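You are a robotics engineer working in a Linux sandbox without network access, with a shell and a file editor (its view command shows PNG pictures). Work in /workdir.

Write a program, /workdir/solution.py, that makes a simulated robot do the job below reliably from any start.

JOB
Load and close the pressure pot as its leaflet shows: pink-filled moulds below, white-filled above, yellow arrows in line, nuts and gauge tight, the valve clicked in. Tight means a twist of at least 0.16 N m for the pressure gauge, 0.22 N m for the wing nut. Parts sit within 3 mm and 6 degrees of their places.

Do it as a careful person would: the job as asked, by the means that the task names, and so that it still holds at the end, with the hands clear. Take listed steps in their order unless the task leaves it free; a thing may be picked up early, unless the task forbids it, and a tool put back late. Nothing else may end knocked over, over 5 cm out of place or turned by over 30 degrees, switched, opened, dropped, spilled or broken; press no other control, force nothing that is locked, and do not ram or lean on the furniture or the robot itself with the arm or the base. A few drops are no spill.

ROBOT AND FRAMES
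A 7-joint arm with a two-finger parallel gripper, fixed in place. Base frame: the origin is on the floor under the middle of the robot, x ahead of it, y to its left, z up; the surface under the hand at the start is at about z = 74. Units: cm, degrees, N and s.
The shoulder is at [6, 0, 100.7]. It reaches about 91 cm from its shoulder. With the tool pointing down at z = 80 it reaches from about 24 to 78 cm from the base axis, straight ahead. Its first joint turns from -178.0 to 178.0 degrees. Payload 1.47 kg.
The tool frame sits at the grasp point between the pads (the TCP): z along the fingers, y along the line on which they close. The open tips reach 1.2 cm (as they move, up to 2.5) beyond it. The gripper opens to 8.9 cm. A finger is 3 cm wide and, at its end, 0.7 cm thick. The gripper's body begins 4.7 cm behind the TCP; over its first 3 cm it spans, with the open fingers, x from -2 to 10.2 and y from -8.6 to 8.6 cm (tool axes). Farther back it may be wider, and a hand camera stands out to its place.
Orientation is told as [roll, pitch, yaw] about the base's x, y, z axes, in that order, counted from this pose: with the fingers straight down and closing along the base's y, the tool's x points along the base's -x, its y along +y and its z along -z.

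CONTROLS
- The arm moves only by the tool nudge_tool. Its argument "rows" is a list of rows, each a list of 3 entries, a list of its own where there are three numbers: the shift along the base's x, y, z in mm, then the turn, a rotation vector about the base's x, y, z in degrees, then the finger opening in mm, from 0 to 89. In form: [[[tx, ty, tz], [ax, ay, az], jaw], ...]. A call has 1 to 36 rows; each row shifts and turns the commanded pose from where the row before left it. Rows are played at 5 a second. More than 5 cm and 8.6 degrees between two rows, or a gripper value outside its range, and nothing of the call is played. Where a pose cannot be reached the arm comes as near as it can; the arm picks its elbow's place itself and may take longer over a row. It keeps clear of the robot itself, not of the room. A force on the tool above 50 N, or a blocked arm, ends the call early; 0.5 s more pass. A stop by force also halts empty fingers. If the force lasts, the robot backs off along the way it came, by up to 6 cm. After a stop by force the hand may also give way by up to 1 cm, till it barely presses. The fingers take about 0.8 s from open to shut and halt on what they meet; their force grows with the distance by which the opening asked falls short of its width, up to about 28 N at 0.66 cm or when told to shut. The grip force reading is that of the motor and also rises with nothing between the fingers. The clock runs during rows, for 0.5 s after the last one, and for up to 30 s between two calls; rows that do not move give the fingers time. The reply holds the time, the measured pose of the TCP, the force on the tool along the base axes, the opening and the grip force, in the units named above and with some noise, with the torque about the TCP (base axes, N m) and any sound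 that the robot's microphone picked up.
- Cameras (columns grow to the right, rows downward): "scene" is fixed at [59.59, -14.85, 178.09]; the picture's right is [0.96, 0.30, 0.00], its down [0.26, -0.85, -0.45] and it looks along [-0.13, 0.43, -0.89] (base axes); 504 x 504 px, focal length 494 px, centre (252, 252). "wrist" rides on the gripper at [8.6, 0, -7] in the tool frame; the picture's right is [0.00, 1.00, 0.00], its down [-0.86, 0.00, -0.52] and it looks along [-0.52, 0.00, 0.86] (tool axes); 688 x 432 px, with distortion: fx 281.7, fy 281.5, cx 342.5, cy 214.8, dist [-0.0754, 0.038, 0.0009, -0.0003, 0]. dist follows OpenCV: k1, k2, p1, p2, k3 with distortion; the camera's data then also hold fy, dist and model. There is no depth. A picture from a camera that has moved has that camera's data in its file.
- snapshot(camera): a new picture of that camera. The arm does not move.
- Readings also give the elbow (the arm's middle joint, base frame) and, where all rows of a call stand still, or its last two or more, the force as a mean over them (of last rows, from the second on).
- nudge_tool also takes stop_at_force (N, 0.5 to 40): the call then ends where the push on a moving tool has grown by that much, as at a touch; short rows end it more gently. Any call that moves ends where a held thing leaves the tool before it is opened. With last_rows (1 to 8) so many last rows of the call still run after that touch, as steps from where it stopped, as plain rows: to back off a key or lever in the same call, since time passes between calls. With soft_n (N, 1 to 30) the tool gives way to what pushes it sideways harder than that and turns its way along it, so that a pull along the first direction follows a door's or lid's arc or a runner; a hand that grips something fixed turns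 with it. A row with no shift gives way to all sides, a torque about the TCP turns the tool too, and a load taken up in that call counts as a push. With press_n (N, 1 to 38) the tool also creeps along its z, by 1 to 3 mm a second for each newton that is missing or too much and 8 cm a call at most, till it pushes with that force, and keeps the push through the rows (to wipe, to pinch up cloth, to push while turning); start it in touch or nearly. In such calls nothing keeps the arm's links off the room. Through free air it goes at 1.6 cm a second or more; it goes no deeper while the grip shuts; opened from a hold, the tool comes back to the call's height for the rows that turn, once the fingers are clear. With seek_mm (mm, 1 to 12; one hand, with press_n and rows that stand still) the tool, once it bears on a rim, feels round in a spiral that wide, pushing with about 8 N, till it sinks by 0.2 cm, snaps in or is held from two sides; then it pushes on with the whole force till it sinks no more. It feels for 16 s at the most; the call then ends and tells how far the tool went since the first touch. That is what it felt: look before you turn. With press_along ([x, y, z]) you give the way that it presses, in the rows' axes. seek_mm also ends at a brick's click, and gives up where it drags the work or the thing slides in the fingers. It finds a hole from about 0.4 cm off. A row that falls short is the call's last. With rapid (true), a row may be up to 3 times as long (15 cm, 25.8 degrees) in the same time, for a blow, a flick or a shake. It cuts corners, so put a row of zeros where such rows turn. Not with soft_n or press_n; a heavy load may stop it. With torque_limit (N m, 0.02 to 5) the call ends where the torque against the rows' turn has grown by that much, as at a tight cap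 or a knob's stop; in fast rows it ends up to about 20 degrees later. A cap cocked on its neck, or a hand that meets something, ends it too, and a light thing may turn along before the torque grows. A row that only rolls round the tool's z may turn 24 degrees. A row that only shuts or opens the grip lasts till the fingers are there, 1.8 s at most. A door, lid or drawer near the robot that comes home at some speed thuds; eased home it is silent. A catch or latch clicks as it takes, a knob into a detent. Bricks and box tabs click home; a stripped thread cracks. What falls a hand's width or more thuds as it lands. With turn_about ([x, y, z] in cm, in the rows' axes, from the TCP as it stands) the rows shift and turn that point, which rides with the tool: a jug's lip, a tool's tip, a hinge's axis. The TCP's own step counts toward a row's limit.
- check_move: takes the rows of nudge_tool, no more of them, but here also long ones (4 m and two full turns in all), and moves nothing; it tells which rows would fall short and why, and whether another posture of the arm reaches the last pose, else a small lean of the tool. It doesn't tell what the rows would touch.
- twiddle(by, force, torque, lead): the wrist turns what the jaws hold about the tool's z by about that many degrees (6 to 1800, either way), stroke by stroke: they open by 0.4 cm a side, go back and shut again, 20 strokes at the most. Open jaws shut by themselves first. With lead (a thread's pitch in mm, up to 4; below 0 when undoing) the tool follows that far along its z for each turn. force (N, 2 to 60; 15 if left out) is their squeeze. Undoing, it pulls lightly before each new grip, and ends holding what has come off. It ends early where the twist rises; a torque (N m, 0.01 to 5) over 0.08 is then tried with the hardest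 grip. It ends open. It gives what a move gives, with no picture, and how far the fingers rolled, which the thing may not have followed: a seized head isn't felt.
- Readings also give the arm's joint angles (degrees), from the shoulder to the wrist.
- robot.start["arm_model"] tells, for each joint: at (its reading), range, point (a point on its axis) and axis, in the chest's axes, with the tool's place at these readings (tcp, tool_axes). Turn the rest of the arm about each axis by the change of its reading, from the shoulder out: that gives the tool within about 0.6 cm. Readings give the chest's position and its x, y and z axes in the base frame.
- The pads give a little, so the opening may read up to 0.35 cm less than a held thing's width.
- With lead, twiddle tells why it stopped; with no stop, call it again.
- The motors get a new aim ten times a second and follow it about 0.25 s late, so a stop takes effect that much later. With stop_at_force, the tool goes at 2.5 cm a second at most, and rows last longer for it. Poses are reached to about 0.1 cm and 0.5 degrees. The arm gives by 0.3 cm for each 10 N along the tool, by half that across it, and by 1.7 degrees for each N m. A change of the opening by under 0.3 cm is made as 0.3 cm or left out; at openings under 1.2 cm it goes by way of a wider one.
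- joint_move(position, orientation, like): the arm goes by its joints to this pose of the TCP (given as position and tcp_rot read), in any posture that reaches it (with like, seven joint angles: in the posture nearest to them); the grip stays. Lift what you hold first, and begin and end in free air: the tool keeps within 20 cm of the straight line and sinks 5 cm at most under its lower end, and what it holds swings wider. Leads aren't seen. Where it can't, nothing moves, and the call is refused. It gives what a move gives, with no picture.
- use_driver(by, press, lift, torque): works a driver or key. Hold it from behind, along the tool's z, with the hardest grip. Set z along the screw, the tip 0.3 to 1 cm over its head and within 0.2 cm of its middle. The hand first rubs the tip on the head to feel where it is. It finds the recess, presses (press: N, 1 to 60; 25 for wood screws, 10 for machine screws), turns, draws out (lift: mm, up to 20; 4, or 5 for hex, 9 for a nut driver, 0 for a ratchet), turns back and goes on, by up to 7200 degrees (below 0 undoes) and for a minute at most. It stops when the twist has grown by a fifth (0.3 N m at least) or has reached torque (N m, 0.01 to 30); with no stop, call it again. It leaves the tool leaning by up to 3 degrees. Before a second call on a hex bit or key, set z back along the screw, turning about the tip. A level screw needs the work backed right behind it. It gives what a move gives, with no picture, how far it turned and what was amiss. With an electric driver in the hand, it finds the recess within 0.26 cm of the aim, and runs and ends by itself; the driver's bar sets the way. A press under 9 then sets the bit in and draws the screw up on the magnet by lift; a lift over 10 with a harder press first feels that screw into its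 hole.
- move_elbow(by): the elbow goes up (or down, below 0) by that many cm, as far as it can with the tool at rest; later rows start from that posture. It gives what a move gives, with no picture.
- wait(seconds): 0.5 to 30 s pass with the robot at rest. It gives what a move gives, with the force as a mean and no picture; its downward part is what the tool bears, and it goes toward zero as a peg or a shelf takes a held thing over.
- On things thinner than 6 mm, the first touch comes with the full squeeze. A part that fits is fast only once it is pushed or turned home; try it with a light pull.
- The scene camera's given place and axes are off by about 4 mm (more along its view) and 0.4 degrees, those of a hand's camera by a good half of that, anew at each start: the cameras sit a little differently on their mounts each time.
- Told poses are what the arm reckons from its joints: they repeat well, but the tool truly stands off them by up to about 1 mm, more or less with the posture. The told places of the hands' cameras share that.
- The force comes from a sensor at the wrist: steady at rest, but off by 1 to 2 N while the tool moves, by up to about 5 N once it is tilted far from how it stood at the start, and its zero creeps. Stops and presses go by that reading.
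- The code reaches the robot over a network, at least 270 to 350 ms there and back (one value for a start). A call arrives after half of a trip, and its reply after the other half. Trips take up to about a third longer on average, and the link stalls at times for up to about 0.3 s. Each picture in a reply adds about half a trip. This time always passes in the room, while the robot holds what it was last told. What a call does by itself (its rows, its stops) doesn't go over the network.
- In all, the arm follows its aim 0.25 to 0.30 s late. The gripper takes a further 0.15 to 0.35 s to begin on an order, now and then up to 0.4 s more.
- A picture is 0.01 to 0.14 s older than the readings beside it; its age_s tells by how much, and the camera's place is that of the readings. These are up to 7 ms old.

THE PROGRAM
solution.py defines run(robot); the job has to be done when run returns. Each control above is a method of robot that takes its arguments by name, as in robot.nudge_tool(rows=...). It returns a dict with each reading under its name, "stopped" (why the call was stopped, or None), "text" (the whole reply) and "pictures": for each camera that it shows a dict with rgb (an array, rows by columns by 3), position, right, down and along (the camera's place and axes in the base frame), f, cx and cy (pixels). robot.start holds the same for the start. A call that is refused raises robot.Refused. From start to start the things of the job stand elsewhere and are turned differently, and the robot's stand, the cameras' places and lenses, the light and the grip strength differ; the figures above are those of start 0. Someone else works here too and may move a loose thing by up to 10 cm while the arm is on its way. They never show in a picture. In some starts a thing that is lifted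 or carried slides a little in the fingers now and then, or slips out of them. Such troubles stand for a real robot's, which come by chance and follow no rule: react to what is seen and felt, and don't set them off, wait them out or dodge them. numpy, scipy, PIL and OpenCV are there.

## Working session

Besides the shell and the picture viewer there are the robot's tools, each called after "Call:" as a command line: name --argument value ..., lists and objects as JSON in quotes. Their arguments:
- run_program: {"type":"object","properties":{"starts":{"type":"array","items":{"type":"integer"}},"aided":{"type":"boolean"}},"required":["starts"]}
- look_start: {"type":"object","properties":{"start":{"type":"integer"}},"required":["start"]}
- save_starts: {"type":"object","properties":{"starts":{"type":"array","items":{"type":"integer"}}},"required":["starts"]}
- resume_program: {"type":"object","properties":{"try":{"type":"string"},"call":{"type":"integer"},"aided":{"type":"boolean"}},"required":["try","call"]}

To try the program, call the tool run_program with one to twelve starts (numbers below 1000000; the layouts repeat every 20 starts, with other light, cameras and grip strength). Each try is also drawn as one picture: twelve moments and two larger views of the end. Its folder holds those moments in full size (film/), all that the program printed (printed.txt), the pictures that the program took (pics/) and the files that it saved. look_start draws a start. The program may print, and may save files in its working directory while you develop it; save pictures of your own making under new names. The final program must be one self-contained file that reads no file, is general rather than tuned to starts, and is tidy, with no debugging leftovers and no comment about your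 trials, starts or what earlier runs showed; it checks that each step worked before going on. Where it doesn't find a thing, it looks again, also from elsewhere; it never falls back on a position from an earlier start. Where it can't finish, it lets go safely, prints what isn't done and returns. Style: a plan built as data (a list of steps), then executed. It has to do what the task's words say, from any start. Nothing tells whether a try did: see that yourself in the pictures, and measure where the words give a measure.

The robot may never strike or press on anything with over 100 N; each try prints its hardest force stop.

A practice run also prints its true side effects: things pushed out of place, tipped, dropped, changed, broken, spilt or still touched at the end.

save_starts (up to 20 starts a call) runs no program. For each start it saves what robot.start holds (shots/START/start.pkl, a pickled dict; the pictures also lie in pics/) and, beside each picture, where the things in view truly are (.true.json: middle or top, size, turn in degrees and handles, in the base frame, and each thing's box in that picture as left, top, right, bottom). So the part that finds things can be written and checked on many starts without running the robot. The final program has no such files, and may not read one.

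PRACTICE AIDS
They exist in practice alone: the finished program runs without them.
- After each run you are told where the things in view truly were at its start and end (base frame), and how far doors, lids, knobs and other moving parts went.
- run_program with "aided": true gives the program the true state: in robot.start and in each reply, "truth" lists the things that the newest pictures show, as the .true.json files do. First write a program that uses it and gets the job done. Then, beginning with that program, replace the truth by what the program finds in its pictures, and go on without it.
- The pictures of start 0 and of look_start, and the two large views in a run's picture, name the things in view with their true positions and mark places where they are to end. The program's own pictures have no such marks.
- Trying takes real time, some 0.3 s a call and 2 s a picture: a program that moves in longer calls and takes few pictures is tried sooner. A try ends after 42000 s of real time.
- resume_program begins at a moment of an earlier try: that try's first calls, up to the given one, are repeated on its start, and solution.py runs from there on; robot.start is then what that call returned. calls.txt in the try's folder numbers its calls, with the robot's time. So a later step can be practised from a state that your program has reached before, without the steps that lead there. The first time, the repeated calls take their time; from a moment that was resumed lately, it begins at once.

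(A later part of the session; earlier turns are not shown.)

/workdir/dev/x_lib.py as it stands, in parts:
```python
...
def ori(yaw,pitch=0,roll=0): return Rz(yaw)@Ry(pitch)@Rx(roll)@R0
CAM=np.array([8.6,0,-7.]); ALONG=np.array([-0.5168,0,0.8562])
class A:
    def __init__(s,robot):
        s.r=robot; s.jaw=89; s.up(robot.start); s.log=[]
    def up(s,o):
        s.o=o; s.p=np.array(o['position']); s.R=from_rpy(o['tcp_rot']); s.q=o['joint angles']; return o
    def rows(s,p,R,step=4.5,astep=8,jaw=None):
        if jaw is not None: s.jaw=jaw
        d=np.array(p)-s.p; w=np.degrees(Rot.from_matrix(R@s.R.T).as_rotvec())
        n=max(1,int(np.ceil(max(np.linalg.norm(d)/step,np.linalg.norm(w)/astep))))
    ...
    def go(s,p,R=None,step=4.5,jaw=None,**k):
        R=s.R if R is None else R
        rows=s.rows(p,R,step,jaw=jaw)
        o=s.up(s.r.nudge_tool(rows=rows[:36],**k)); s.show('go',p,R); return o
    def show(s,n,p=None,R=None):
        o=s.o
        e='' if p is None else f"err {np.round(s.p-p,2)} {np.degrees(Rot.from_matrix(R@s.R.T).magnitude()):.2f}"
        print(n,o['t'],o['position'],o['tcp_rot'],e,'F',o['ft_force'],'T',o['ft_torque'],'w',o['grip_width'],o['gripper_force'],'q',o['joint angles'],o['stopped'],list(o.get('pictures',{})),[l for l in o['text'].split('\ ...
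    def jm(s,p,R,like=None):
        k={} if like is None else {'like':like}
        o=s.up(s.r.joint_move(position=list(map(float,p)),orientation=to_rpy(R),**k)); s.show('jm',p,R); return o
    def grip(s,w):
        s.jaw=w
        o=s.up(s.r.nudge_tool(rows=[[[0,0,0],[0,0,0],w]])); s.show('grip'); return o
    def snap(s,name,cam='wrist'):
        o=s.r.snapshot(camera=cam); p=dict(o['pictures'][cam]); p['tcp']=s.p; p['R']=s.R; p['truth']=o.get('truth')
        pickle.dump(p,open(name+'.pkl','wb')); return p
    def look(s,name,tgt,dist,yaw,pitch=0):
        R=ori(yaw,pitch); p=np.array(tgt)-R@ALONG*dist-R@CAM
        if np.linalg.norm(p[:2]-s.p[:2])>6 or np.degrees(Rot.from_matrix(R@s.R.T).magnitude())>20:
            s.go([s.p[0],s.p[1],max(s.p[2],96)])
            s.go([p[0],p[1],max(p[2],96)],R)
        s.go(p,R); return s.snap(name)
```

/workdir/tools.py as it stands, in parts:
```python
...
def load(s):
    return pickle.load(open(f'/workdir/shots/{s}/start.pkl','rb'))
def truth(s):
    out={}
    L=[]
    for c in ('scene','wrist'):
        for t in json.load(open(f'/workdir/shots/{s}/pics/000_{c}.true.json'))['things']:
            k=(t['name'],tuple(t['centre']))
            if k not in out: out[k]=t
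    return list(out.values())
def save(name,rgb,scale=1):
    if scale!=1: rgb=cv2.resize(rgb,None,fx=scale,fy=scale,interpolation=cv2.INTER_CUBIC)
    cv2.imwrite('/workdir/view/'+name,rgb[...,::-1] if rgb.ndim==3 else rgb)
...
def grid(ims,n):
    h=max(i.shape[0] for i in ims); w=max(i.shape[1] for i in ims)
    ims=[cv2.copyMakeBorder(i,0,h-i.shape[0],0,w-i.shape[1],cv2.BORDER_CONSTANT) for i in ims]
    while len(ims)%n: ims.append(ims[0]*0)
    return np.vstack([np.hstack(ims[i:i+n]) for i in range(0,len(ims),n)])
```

View /workdir/view/a.png

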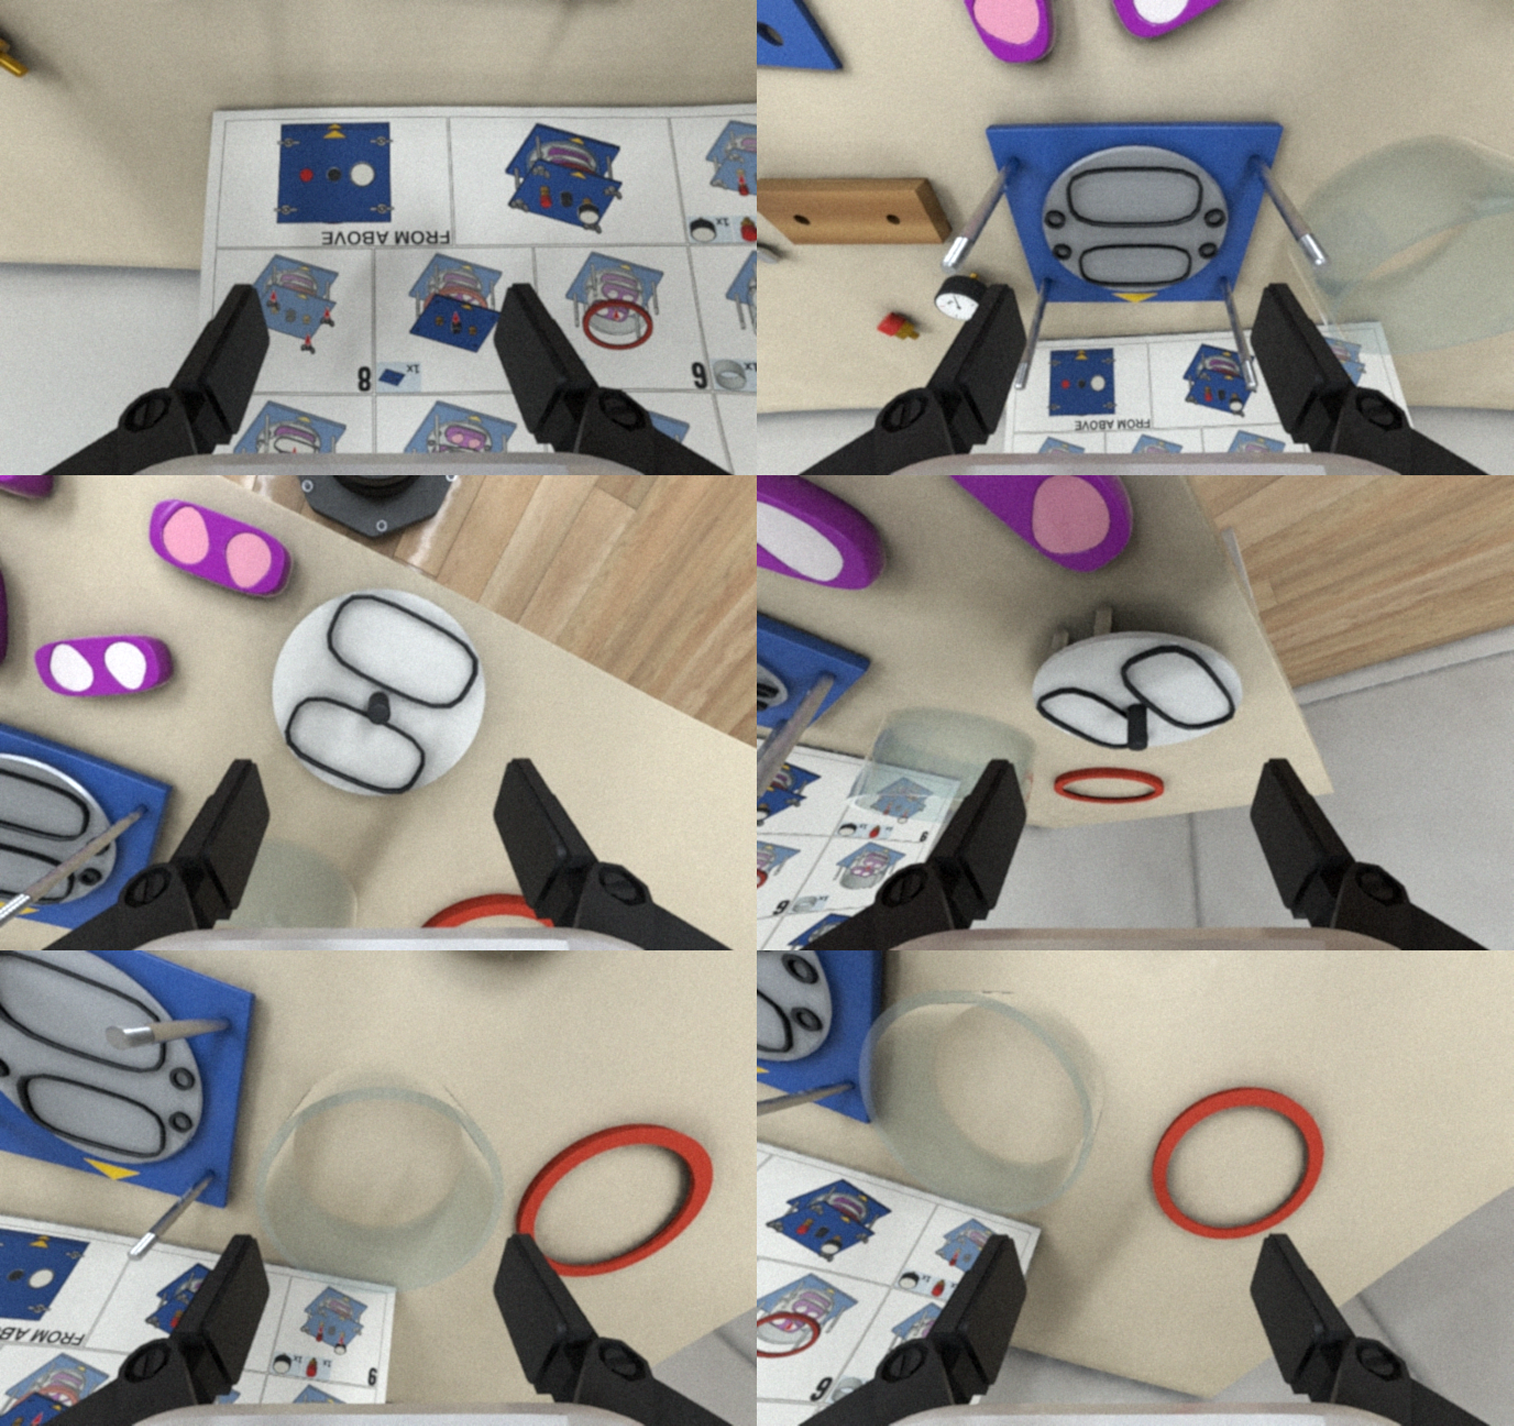

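View /workdir/view/b.png

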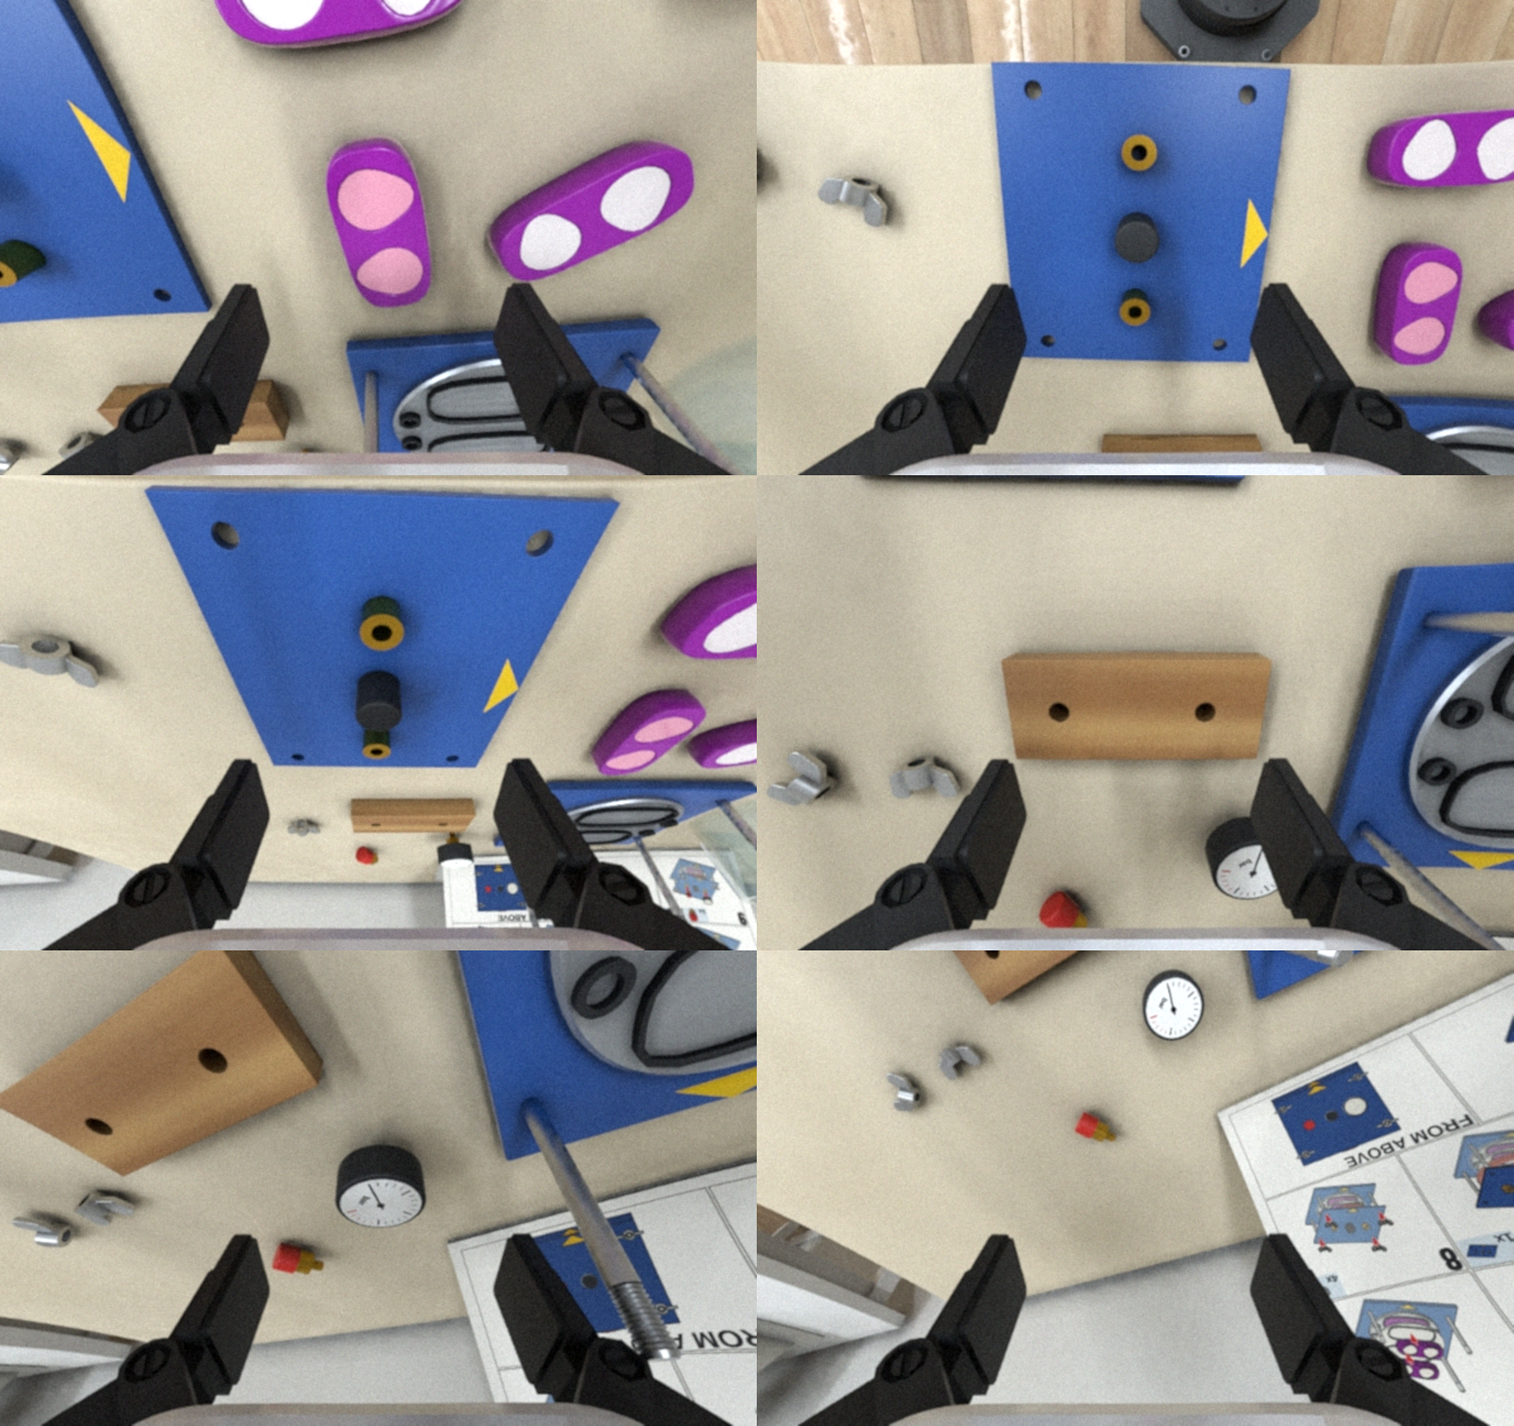

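```bash
cd /workdir && cat > dev/x_kin.py <<'E'
class Kin:
    def __init__(s,start):
        m=start['arm_model']; C=np.array(start['chest axes']).T; c=np.array(start['chest position'])
        s.at=np.array(m['at']); s.lim=np.array(m['range'])
        s.pt=np.array(m['point'])@C.T+c; ax=np.array(m['axis'])@C.T; s.ax=ax/np.linalg.norm(ax,axis=1)[:,None]
        s.tcp=C@m['tcp']+c; s.R=Rot.from_matrix(C@np.array(m['tool_axes']).T).as_matrix()
    def fk(s,q):
        q=np.atleast_2d(q); n=len(q); R=np.tile(np.eye(3),(n,1,1)); t=np.zeros((n,3)); P=[];Ax=[]
        for i in range(7):
            P.append(R@s.pt[i]+t); Ax.append(R@s.ax[i])
            Ri=Rot.from_rotvec(np.radians(q[:,i]-s.at[i])[:,None]*s.ax[i]).as_matrix()
            t=t+np.einsum('nij,nj->ni',R,s.pt[i]-Ri@s.pt[i]); R=R@Ri
        return R@s.tcp+t,R@s.R,np.stack(P,1),np.stack(Ax,1)
    def ik(s,p,R,it=60):
        p=np.atleast_2d(p); R=R.reshape(-1,3,3); n=len(p)
        w=p-R[:,:,2]*24.7-s.pt[0]; az=np.degrees(np.arctan2(w[:,1],w[:,0]))
        q=np.tile([0,20,0,80,0,60,0.],(n,1)); q[:,0]=az
        _,R1,_,_=s.fk(q); 
        sw=np.cross(R[:,:,2],R1[:,:,2]); an=np.arccos(np.clip((R[:,:,2]*R1[:,:,2]).sum(1),-1,1))
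        x=Rot.from_rotvec(sw/np.maximum(np.linalg.norm(sw,axis=1),1e-9)[:,None]*an[:,None]).apply(R[:,:,0])
        q[:,6]=np.degrees(np.arctan2((x*R1[:,:,1]).sum(1),(x*R1[:,:,0]).sum(1)))
        for k in range(it):
            t,Rt,P,Ax=s.fk(q)
            e=np.hstack([p-t,20*Rot.from_matrix(R@Rt.transpose(0,2,1)).as_rotvec()])
            J=np.concatenate([np.cross(Ax,t[:,None]-P),20*Ax],2).transpose(0,2,1); J[:,:,2]=0
            d=np.einsum('nji,nj->ni',J,np.linalg.solve(J@J.transpose(0,2,1)+np.eye(6)*1.0,e[...,None])[...,0])
            d=np.degrees(d); d*=np.minimum(1,20/np.maximum(np.abs(d).max(1),1e-9))[:,None]
            q+=d; q[:,6]=(q[:,6]+180)%360-180; q[:,3]=np.maximum(q[:,3],-3)
        return q,np.linalg.norm(e,axis=1)
E
python3 - <<'E'
from tools import *
exec(open('dev/x_lib.py').read()); exec(open('dev/x_kin.py').read())
K=Kin(load(0))
print(K.fk([-57.2, 93.0, 98.1, 100.5, -101.3, 100.7, -78.5])[0])
t,R,Pp,Ax=K.fk([0]*7); print(t,R.round(2),Pp.round(2),Ax.round(2))
for r in (30,50,70,72,76,80,84,86):
    for tilt in (0,30,45,60):
        q,e=K.ik([6+r,0,76],ori(180,tilt)); 
        if e[0]<.1: print(r,tilt,q.round(0)[0], end=' | ')
    print()
for s in range(20):
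    print(s,[(t['name'][:7],round(float(np.hypot(t['centre'][0]-6,t['centre'][1])),1),int((t['yaw']-np.degrees(np.arctan2(t['centre'][1],t['centre'][0]-6))+180)%360-180)) for t in truth(s) if np.hypot(t['centre'][0]-6,t['centre'][1])>69])
E
```

```text
[[64.12743134 -3.08381935 80.17882394]]
[[-4.08068805e+00  1.17006154e-02  1.88922275e+02]] [[[-1. -0. -0.]
  [ 0. -1.  0.]
  [-0.  0.  1.]]] [[[ 6.0000e+00  1.0000e-02  1.0070e+02]
  [ 6.0000e+00  1.0000e-02  1.0070e+02]
  [ 6.0100e+00  1.0000e-02  1.3000e+02]
  [ 1.1260e+01  1.0000e-02  1.3000e+02]
  [ 3.5100e+00  1.0000e-02  1.6425e+02]
  [ 3.5100e+00  1.0000e-02  1.6425e+02]
  [-4.0900e+00  1.0000e-02  1.7394e+02]]] [[[ 0.  0.  1.]
  [ 0.  1.  0.]
  [ 0. -0.  1.]
  [ 0.  1. -0.]
  [ 0.  0.  1.]
  [ 0.  1. -0.]
  [-0.  0.  1.]]]
30 0 [  0.  -3.   0. 164.  -0.  20.  -0.] | 30 30 [  0.  10.   0. 181.  -0. -41.  -0.] | 30 45 [  0.  41.   0. 179.  -0. -85.  -0.] | 30 60 [   0.   67.    0.  169.   -0. -116.   -0.] | 
50 0 [  0.  25.   0. 122.   0.  33.  -0.] | 50 30 [  0.  23.   0. 145.  -0. -18.  -0.] | 50 45 [  0.  33.   0. 149.  -0. -46.  -0.] | 50 60 [  0.  47.   0. 146.  -0. -73.  -0.] | 
70 0 [ 0. 63.  0. 55.  0. 63. -0.] | 70 30 [ 0. 47.  0. 98.  0.  5. -0.] | 70 45 [  0.  49.   0. 106.  -0. -20.  -0.] | 70 60 [  0.  57.   0. 106.  -0. -43.  -0.] | 
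72 0 [ 0. 72.  0. 37.  0. 71. -0.] | 72 30 [ 0. 50.  0. 92.  0.  8. -0.] | 72 45 [  0.  52.   0. 100.  -0. -17.  -0.] | 72 60 [  0.  59.   0. 101.  -0. -40.  -0.] | 
76 30 [ 0. 57.  0. 78.  0. 15. -0.] | 76 45 [  0.  57.   0.  88.  -0. -11.   0.] | 76 60 [  0.  64.   0.  90.  -0. -33.  -0.] | 
80 30 [ 0. 66.  0. 60.  0. 24. -0.] | 80 45 [ 0. 64.  0. 74.  0. -4. -0.] | 80 60 [  0.  70.   0.  76.  -0. -26.  -0.] | 
84 45 [ 0. 74.  0. 54.  0.  6. -0.] | 84 60 [  0.  78.   0.  58.  -0. -17.  -0.] | 
86 45 [ 0. 84.  0. 36.  0. 15. -0.] | 86 60 [  0.  85.   0.  45.  -0. -10.   0.] | 
0 [('pot bar', 69.2, -24), ('pot sea', 77.8, 69), ('pressur', 71.0, -43), ('air val', 80.5, -49), ('wing nu', 72.2, 114), ('wing nu', 75.2, -15)]
1 [('pot sea', 74.6, 77)]
2 [('pot sea', 69.1, 98), ('pressur', 77.5, 0), ('air val', 71.3, -159), ('wing nu', 84.3, 54)]
3 [('wing nu', 75.1, -105)]
4 [('pot bar', 70.1, -35), ('pot sea', 78.6, -91)]
5 []
6 [('pot sea', 74.5, 84), ('wing nu', 73.2, 147)]
7 [('pressur', 82.8, -114), ('wing nu', 69.5, 19), ('wing nu', 79.6, -85)]
8 [('pot bar', 69.7, 68), ('pot sea', 71.1, 168), ('air val', 77.3, 178), ('wing nu', 73.8, -103)]
9 [('wing nu', 73.6, -87), ('wing nu', 84.3, -29)]
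10 [('wing nu', 70.8, 10), ('wing nu', 72.6, 32)]
11 [('pot sea', 79.2, 117), ('pressur', 82.5, 15), ('wing nu', 72.2, -28)]
12 [('pot sea', 73.4, 34), ('wing nu', 70.8, 159)]
13 [('pink-fi', 77.2, -91), ('pot sea', 74.1, 54), ('air val', 72.0, -127), ('wing nu', 69.4, 176), ('wing nu', 73.0, 172)]
14 [('pot bar', 70.6, -19), ('pressur', 80.4, 34), ('air val', 72.9, -50), ('wing nu', 72.6, 120)]
15 [('pot sea', 71.3, 16), ('air val', 74.1, -174), ('wing nu', 73.9, 128), ('wing nu', 75.3, 82)]
16 [('pot sea', 73.8, -138)]
17 [('pot sea', 82.6, -22)]
18 [('pot sea', 69.3, -148), ('wing nu', 69.3, -53)]
19 [('air val', 70.8, -42), ('wing nu', 70.4, -96)]
```

```bash
cd /workdir && python3 - <<'E'
s=open('dev/x_lib.py').read()
s=s.replace("s.r=robot; s.jaw=89;","s.r=robot; s.K=Kin(robot.start0 if hasattr(robot,'start0') else robot.start); s.jaw=89;")
i=s.index("    def look(")
s=s[:i]+'''    def pose(s,p,R,zsafe=92):
        q,e=s.K.ik(p,R); 
        if e[0]>.1 or abs(q[0,6])>172: print('UNREACH',p,q,e); return False
        if s.p[2]<zsafe-3: s.go(s.p+[0,0,zsafe-s.p[2]]-np.r_[s.p[:2]-[6,0],0]*0.08)
        up=np.array(p,float)
        if p[2]<zsafe:
            up=np.r_[p[:2]-(p[:2]-[6,0])*0.08,zsafe]
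        q,e=s.K.ik(up,R)
        s.jm(up,R,q[0].tolist())
        if p[2]<zsafe: s.go(p,R)
        return True
    def look(s,name,tgt,dist,yaw,pitch=0):
        R=ori(yaw,pitch); p=np.array(tgt)-R@ALONG*dist-R@CAM
        if s.pose(p,R): return s.snap(name)
'''
s=s.replace("""print(n,o['t'],""","""print(file=LOG,*(n,o['t'],""").replace("""'chest position','chest axes')])""","""'chest position','chest axes',"joints allow a turn about the tool's z of")]),flush=True)""").replace("class A:","LOG=open('log.txt','w') if __name__!='__main__' else None\nclass A:").replace(",list(o.get('pictures',{}))","")
open('dev/x_lib.py','w').write(s)
E
cat dev/x_lib.py dev/x_kin.py > solution.py; cat >> solution.py <<'E'
def run(robot):
    a=A(robot)
    c=robot.start['pictures']['scene']; P=np.array(c['position']); al=np.array(c['along']); rt=np.array(c['right']); dn=np.array(c['down'])
    p=P+al*42+rt*8
    z=rt; 
    R=np.c_[-dn,np.cross(z,-dn),z]
    print(a.K.ik(p,R))
    a.jm(p,R); a.snap('g_side','scene')
    a.grip(38); a.snap('g_side38','scene'); a.snap('w38')
    a.grip(0); a.snap('g_side0','scene'); a.snap('w0')
    R=np.c_[al,np.cross(z,al),z]
    a.jm(p,R); a.snap('g_front0','scene')
    for w in (20,38,55,70,89):
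        a.grip(w); a.snap(f'g_front{w}','scene')
    a.look('base0',[47.8,49.3,75],22,225,20)
    a.look('base1',[47.8,49.3,75],24,135,0)
    a.look('base2',[47.8,49.3,75],24,315,0)
    a.look('shelf0',[17.4,48.1,78],15,224,20)
    a.look('shelf1',[17.4,48.1,76],18,134,-40)
    a.look('shelf2',[17.4,48.1,76],18,44+15,-40)
    a.look('seal0',[16.2,77.1,74.5],25,120,-30)
    a.look('lid0',[50.1,17,75],16,225,20)
    a.look('lid1',[50.1,17,76],18,134,-30)
    a.look('gauge0',[62.6,42.8,76],22,80,-42)
    a.look('valve0',[75.5,40.7,75],17,60,-35)
    a.look('nut0',[63.9,-2.7,74.8],12.5,120,10)
    a.look('nut1',[63.9,-2.7,74.8],13,120,-30)
    a.look('nut2',[63.9,-2.7,74.8],13,210,-20)
    a.look('nut3',[63.9,-2.7,74.8],13,300,-30)
E
```

```text
(no output)
```

Call:
run_program --starts '[0]'

```text
start 0: the program crashed; ended at 0 s after 0 calls; force stops 0; side effects: none; picture: runs/004_start0/film.png
truly, at the start (base frame, cm): pressure pot base middle [47.8, 49.3, 79.4], turned 135.0 degrees; pot shelf middle [17.4, 48.1, 76.9], turned -46.0 degrees; pink-filled mould middle [23.3, 36.2, 74.8], turned -40.0 degrees; pink-filled mould middle [40.7, 33.2, 74.8], turned 52.0 degrees; white-filled mould middle [34.1, 26.1, 74.8], turned -42.0 degrees; white-filled mould middle [34.3, 39.7, 74.8], turned -16.0 degrees; pot barrel middle [33.2, 63.6, 77.7], turned 42.0 degrees; pot seal middle [16.2, 77.1, 74.5], turned 152.0 degrees; pot lid middle [50.1, 17.0, 75.4], turned -136.0 degrees; pressure gauge middle [62.6, 42.8, 75.8], turned -6.0 degrees; air valve middle [75.5, 40.7, 75.1], turned -19.0 degrees; wing nut middle [63.9, -2.7, 74.8], turned 30.0 degrees; wing nut middle [72.8, 27.5, 74.8], turned 137.0 degrees; wing nut middle [60.5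, 3.6, 74.8], turned 104.0 degrees; wing nut middle [77.7, 22.8, 74.8], turned 2.0 degrees; drilled block middle [61.2, 32.9, 74.9], turned -45.0 degrees
truly, at the end (base frame, cm): pressure pot base middle [47.8, 49.3, 79.4], turned 135.0 degrees; pot shelf middle [17.4, 48.1, 76.9], turned -46.0 degrees; pink-filled mould middle [23.3, 36.2, 74.8], turned -40.0 degrees; pink-filled mould middle [40.7, 33.2, 74.8], turned 52.0 degrees; white-filled mould middle [34.1, 26.1, 74.8], turned -42.0 degrees; white-filled mould middle [34.3, 39.7, 74.8], turned -16.0 degrees; pot barrel middle [33.2, 63.6, 77.7], turned 42.0 degrees; pot seal middle [16.2, 77.1, 74.5], turned 152.0 degrees; pot lid middle [50.1, 17.0, 75.4], turned -136.0 degrees; pressure gauge middle [62.6, 42.8, 75.8], turned -6.0 degrees; air valve middle [75.5, 40.7, 75.1], turned -19.0 degrees; wing nut middle [63.9, -2.7, 74.8], turned 30.0 degrees; wing nut middle [72.8, 27.5, 74.8], turned 137.0 degrees; wing nut middle [60.5, 3.6, 74.8], turned 104.0 degrees; wing nut middle [77.7, 22.8, 74.8], turned 2.0 degrees; drilled block middle [61.2, 32.9, 74.9], turned -45.0 degrees
Traceback (most recent call last):
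  File "solution.py", line 84, in run
    a=A(robot)
  File "solution.py", line 15, in __init__
    s.r=robot; s.K=Kin(robot.start0 if hasattr(robot,'start0') else robot.start); s.jaw=89; s.up(robot.start); s.log=[]
                   ~~~^^^^^^^^^^^^^^^^^^^^^^^^^^^^^^^^^^^^^^^^^^^^^^^^^^^^^^^^^^
  File "solution.py", line 56, in __init__
    m=start['arm_model']; C=np.array(start['chest axes']).T; c=np.array(start['chest position'])
      ~~~~~^^^^^^^^^^^^^
TypeError: 'function' object is not subscriptable
```

```bash
cd /workdir && sed -i "s/Kin(robot.start0 if hasattr(robot,'start0') else robot.start)/Kin(robot.start)/" dev/x_lib.py solution.py
```

```text
(no output)
```

Call:
run_program --starts '[0]' --aided true

```text
start 0: the program ran to its end; ended at 130 s after 79 calls; force stops 0; side effects: none; picture: runs/005_start0/film.png
truly, at the start (base frame, cm): pressure pot base middle [47.8, 49.3, 79.4], turned 135.0 degrees; pot shelf middle [17.4, 48.1, 76.9], turned -46.0 degrees; pink-filled mould middle [23.3, 36.2, 74.8], turned -40.0 degrees; pink-filled mould middle [40.7, 33.2, 74.8], turned 52.0 degrees; white-filled mould middle [34.1, 26.1, 74.8], turned -42.0 degrees; white-filled mould middle [34.3, 39.7, 74.8], turned -16.0 degrees; pot barrel middle [33.2, 63.6, 77.7], turned 42.0 degrees; pot seal middle [16.2, 77.1, 74.5], turned 152.0 degrees; pot lid middle [50.1, 17.0, 75.4], turned -136.0 degrees; pressure gauge middle [62.6, 42.8, 75.8], turned -6.0 degrees; air valve middle [75.5, 40.7, 75.1], turned -19.0 degrees; wing nut middle [63.9, -2.7, 74.8], turned 30.0 degrees; wing nut middle [72.8, 27.5, 74.8], turned 137.0 degrees; wing nut middle [60.5, 3.6, 74.8], turned 104.0 degrees; wing nut middle [77.7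, 22.8, 74.8], turned 2.0 degrees; drilled block middle [61.2, 32.9, 74.9], turned -45.0 degrees
truly, at the end (base frame, cm): pressure pot base middle [47.8, 49.3, 79.4], turned 135.0 degrees; pot shelf middle [17.4, 48.1, 76.9], turned -46.0 degrees; pink-filled mould middle [23.3, 36.2, 74.8], turned -40.0 degrees; pink-filled mould middle [40.7, 33.2, 74.8], turned 52.0 degrees; white-filled mould middle [34.1, 26.1, 74.8], turned -42.0 degrees; white-filled mould middle [34.3, 39.7, 74.8], turned -16.0 degrees; pot barrel middle [33.2, 63.6, 77.7], turned 42.0 degrees; pot seal middle [16.2, 77.1, 74.5], turned 152.0 degrees; pot lid middle [50.1, 17.0, 75.4], turned -136.0 degrees; pressure gauge middle [62.6, 42.8, 75.8], turned -6.0 degrees; air valve middle [75.5, 40.7, 75.1], turned -19.0 degrees; wing nut middle [63.9, -2.7, 74.8], turned 30.0 degrees; wing nut middle [72.8, 27.5, 74.8], turned 137.0 degrees; wing nut middle [60.5, 3.6, 74.8], turned 104.0 degrees; wing nut middle [77.7, 22.8, 74.8], turned 2.0 degrees; drilled block middle [61.2, 32.9, 74.9], turned -45.0 degrees
(array([[  10.02709665,  -17.22786411,    0.        ,  105.67246522,
          77.8269275 ,    7.35758494, -141.13218902]]), array([6.14383034e-14]))
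```

```bash
cd /workdir && grep -E "^jm|UNR" runs/005_start0/log.txt | cut -d' ' -f1-8,9-14,25-40 | cut -c1-200 | head -12; python3 -c "
from tools import *
def br(n): return P(5,n)['rgb'][130:380,100:400]
save('a.png',grid([br(n) for n in ('g_side','g_side0','g_front0','g_front38','g_front55','g_front89')],3),1.7)
"
```

```text
jm 2.5 [61.71, 5.48, 140.55] [89.9, 26.7, -72.8] err [ 0.04 -0.   0.06] w 8.89 0.0 q [7.5, -17.2, 1.8, 105.5, 78.3, 8.2, -141.0] None []
jm 12.5 [61.71, 5.48, 140.51] [90.3, -63.4, -73.0] err [ 0.04 -0.   w 0.0 22.8 q [-16.1, -5.6, 1.3, 88.9, -100.1, -32.6, -51.1] None []
jm 25.8 [43.49, 44.42, 92.0] [-0.1, 19.8, -135.2] err [-0.03  0.   [0.0, -0.11, -0.02] w 8.89 0.1 q [48.5, 12.0, 1.8, 117.2, -4.1, 31.2, 8.4] None []
jm 31.5 [46.99, 42.86, 91.99] [0.1, -0.2, 134.8] err [ 0.06 -0.02 -0.01] 0.30 0.1 q [46.1, 26.0, 0.1, 90.0, 0.2, 64.2, 91.3] None []
jm 40.4 [41.97, 47.82, 91.98] [0.0, 0.1, -44.9] err [-0.01 -0.01 -0.02] 0.14 F q [50.1, 27.1, 3.6, 88.5, -1.8, 64.4, -80.9] None []
jm 48.5 [14.67, 42.45, 91.97] [-0.2, 19.9, -136.1] err [ 0.03 -0.02 -0.03] 0.22 0.0 q [81.0, -12.7, 1.2, 144.0, -21.0, 34.6, 54.2] None []
jm 54.6 [20.35, 40.3, 91.95] [0.3, -40.1, 133.8] err [ 0.06 -0.02 -0.05] 0.25 0.0 q [56.5, -7.3, -2.4, 139.9, 52.2, 52.9, 65.3] None []
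jm 62.1 [13.73, 39.57, 91.97] [-0.2, -39.9, 59.4] err [ 0.06  0.01 -0.03] 8.89 0.0 q [74.1, -24.3, 1.6, 161.1, -65.7, 11.0, -101.7] None []
jm 72.2 [20.4, 62.24, 91.99] [-0.1, -30.0, 120.3] err [-0.02  0.03 -0.01] 0.26 0.0 q [70.9, 23.0, 1.0, 102.2, 35.3, 39.5, 106.9] None []
jm 80.4 [44.88, 13.93, 92.08] [0.0, 20.0, -135.1] err [ 0.   -0.02 -0.02] w 8.89 0.1 q [17.7, -18.1, -0.8, 149.5, 17.2, 32.0, -41.3] None []
jm 87.1 [49.7, 12.47, 91.97] [-0.1, -30.1, 134.0] err [ 0.05  0.02 -0.03] 8.89 0.1 q [5.1, 14.2, -0.6, 108.0, 23.4, 79.0, 41.6] None []
jm 93.8 [56.48, 30.33, 91.96] [0.3, -42.0, 79.8] err [ 0.   -0.01 w 8.89 0.0 q [20.6, 15.0, 1.6, 115.4, 58.9, 41.1, 78.7] None []
```

View /workdir/view/a.png

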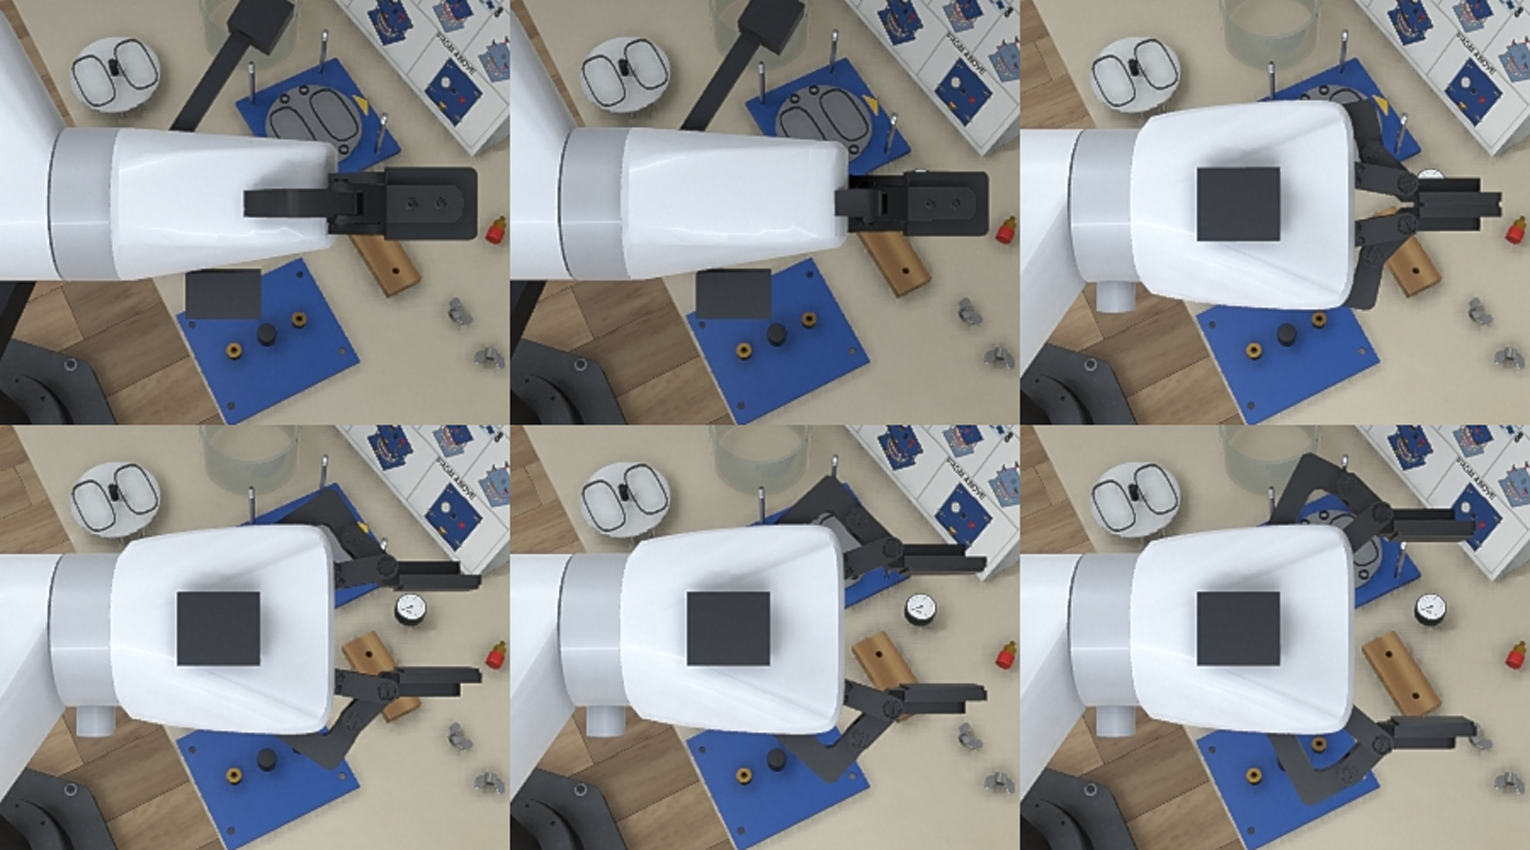

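```bash
cd /workdir && python3 -c "
from tools import *
def br(n,c=(342,215),h=(150,110)): return np.clip(P(5,n)['rgb'][c[1]-h[1]:c[1]+h[1],c[0]-h[0]:c[0]+h[0]]*1.4,0,255).astype(np.uint8)
save('a.png',grid([br(n,h=(170,150)) for n in ('base0','shelf0','shelf1','lid0')],2),2.2)
save('b.png',grid([br(n,h=(62,50)) for n in ('nut0','nut1','nut2','nut3','gauge0','valve0')],3),4)
"
```

```text
(no output)
```

View /workdir/view/a.png

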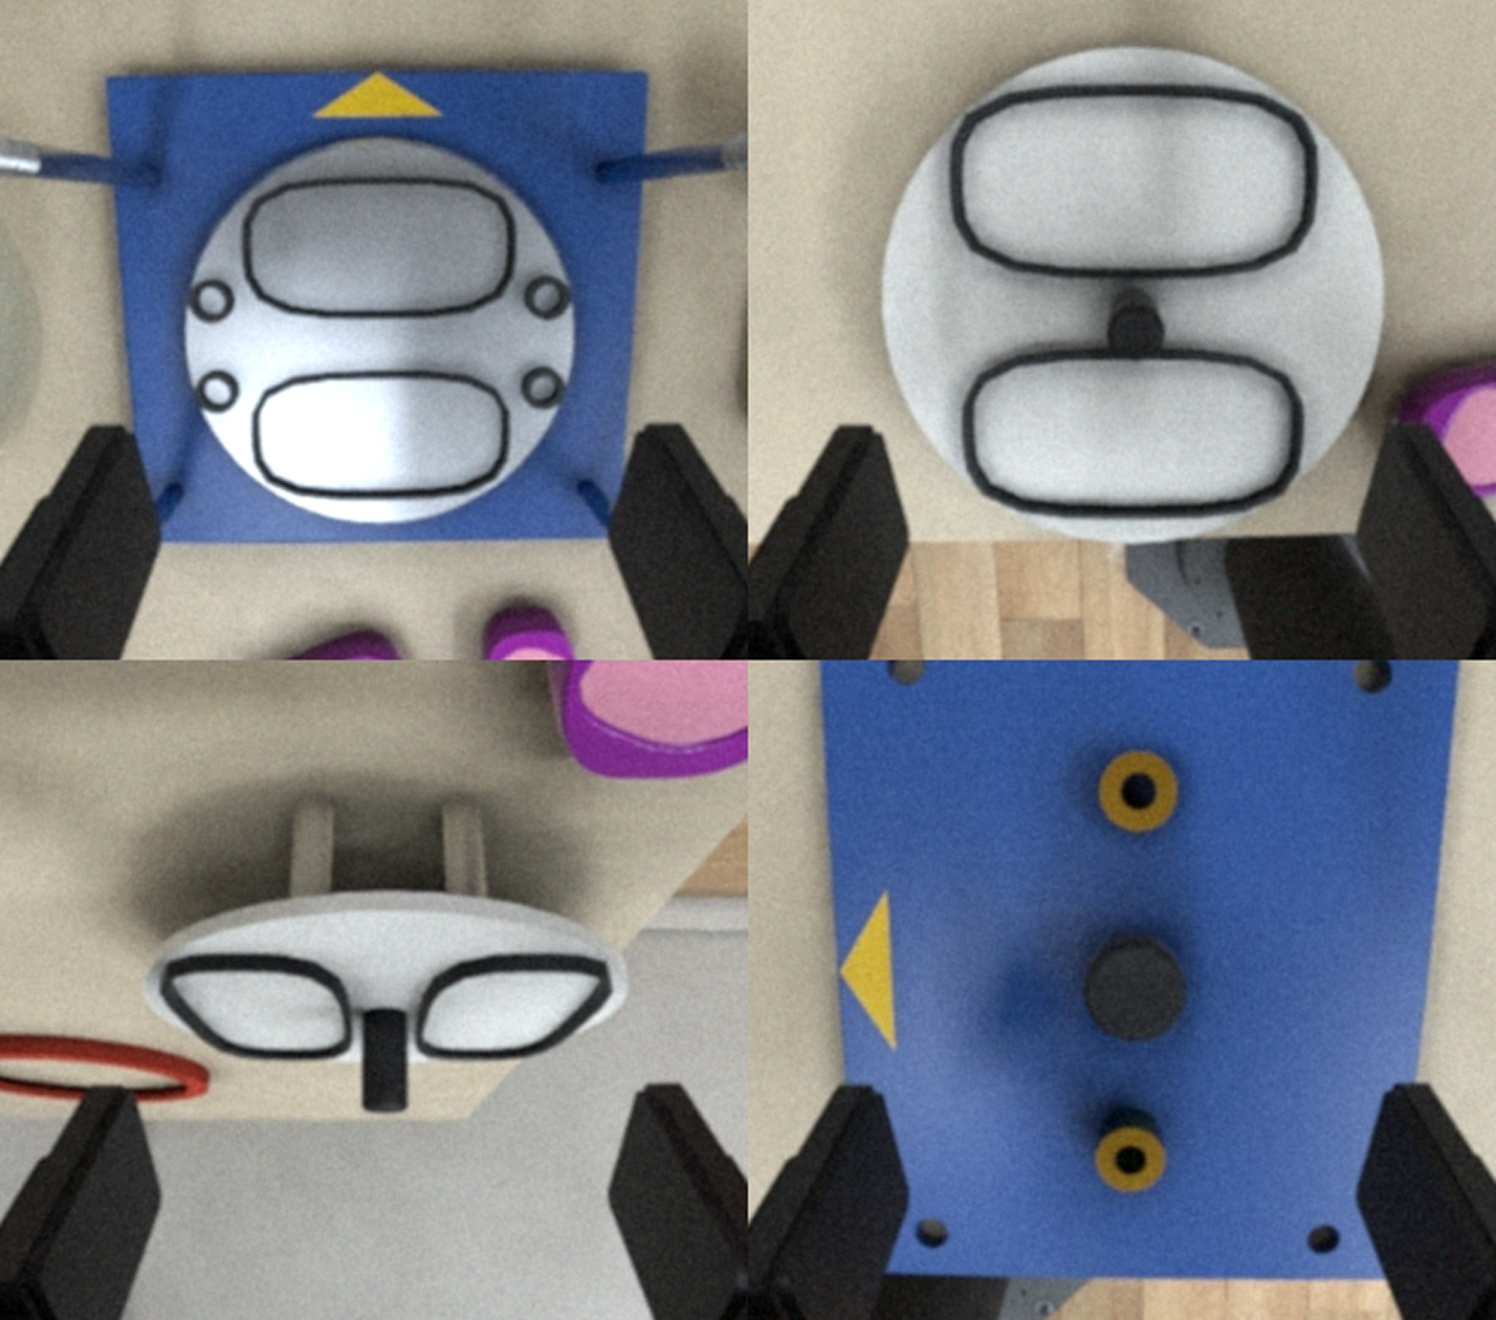

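View /workdir/view/b.png

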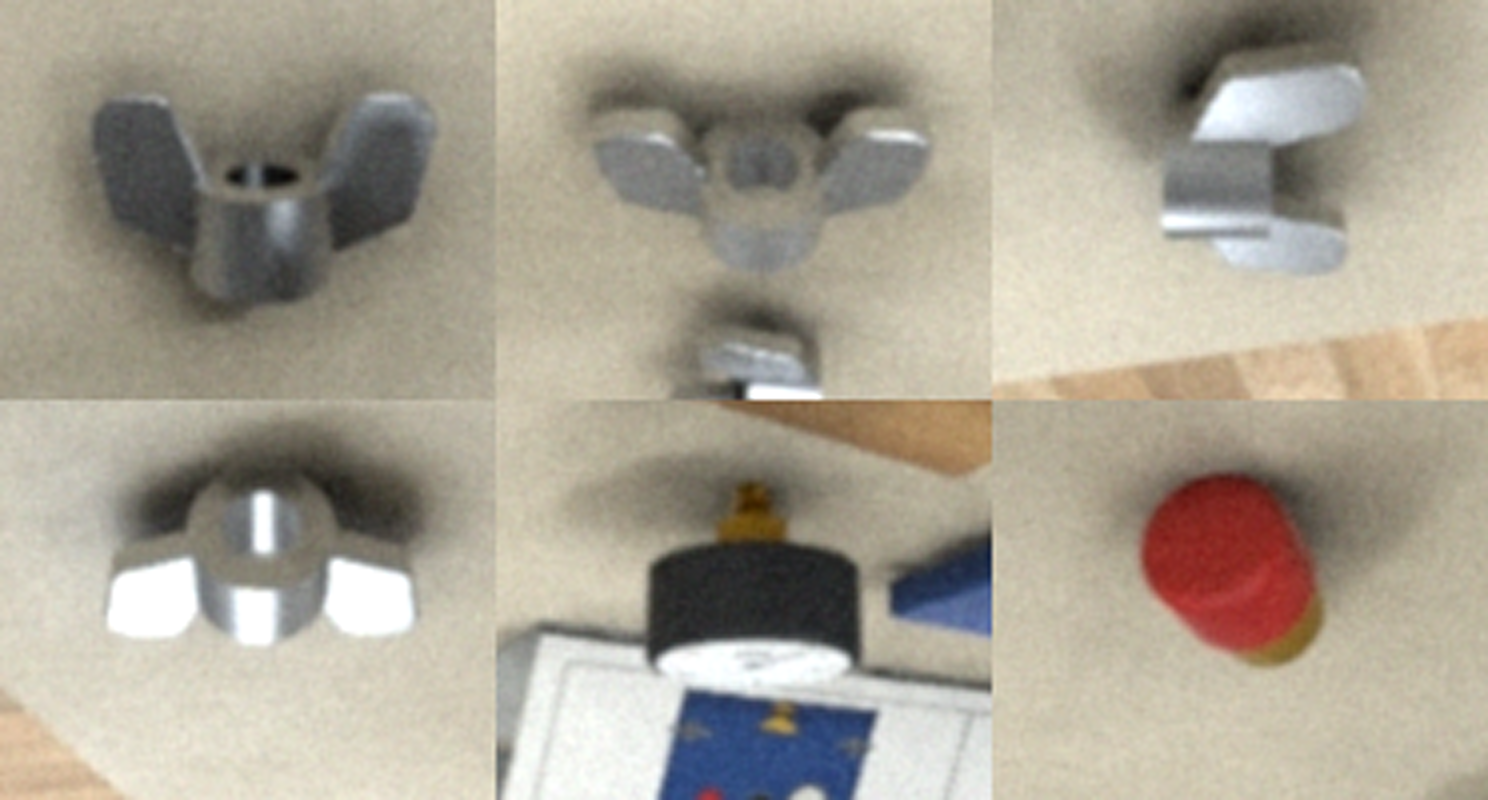

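```bash
cd /workdir && cat >> tools.py <<'E'
def proj(pic,X):
    X=np.asarray(X,float); d=X-np.array(pic['position'])
    z=d@np.array(pic['along']); x=d@np.array(pic['right'])/z; y=d@np.array(pic['down'])/z
    k1,k2,p1,p2,k3=pic.get('dist',[0]*5); r=x*x+y*y; g=1+k1*r+k2*r*r+k3*r**3
    return np.stack([pic['cx']+pic['f']*(x*g+2*p1*x*y+p2*(r+2*x*x)),pic['cy']+pic.get('fy',pic['f'])*(y*g+p1*(r+2*y*y)+2*p2*x*y)],-1)
def ortho(pic,c,ex,ey,half=(10,10),ppc=35,gain=1.4,step=1):
    u=np.arange(-half[0]*ppc,half[0]*ppc+1)/ppc; v=np.arange(half[1]*ppc,-half[1]*ppc-1,-1)/ppc
    U,V=np.meshgrid(u,v); X=np.array(c,float)+U[...,None]*np.array(ex)+V[...,None]*np.array(ey)
    uv=proj(pic,X).astype(np.float32)
    im=np.clip(cv2.remap(pic['rgb'],uv[...,0],uv[...,1],cv2.INTER_CUBIC)*gain,0,255).astype(np.uint8)
    if step:
      for i in np.arange(-int(half[0]),int(half[0])+.01,step):
        for j in np.arange(-int(half[1]),int(half[1])+.01,step):
            cv2.circle(im,(int(round((half[0]+i)*ppc)),int(round((half[1]-j)*ppc))),2 if i==0 or j==0 else 1,(0,255,0),-1)
    return im
def dirs(a):
    a=np.radians(a); return np.array([np.cos(a),np.sin(a),0]),np.array([-np.sin(a),np.cos(a),0])
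E
python3 -c "
from tools import *
ex,ey=dirs(45); c=np.array([47.8,49.3,75.])-0.6*ex
save('a.png',grid([ortho(P(5,'base1'),c,ex,ey),ortho(P(5,'base2'),c,ex,ey)],2))
"
```

```text
(no output)
```

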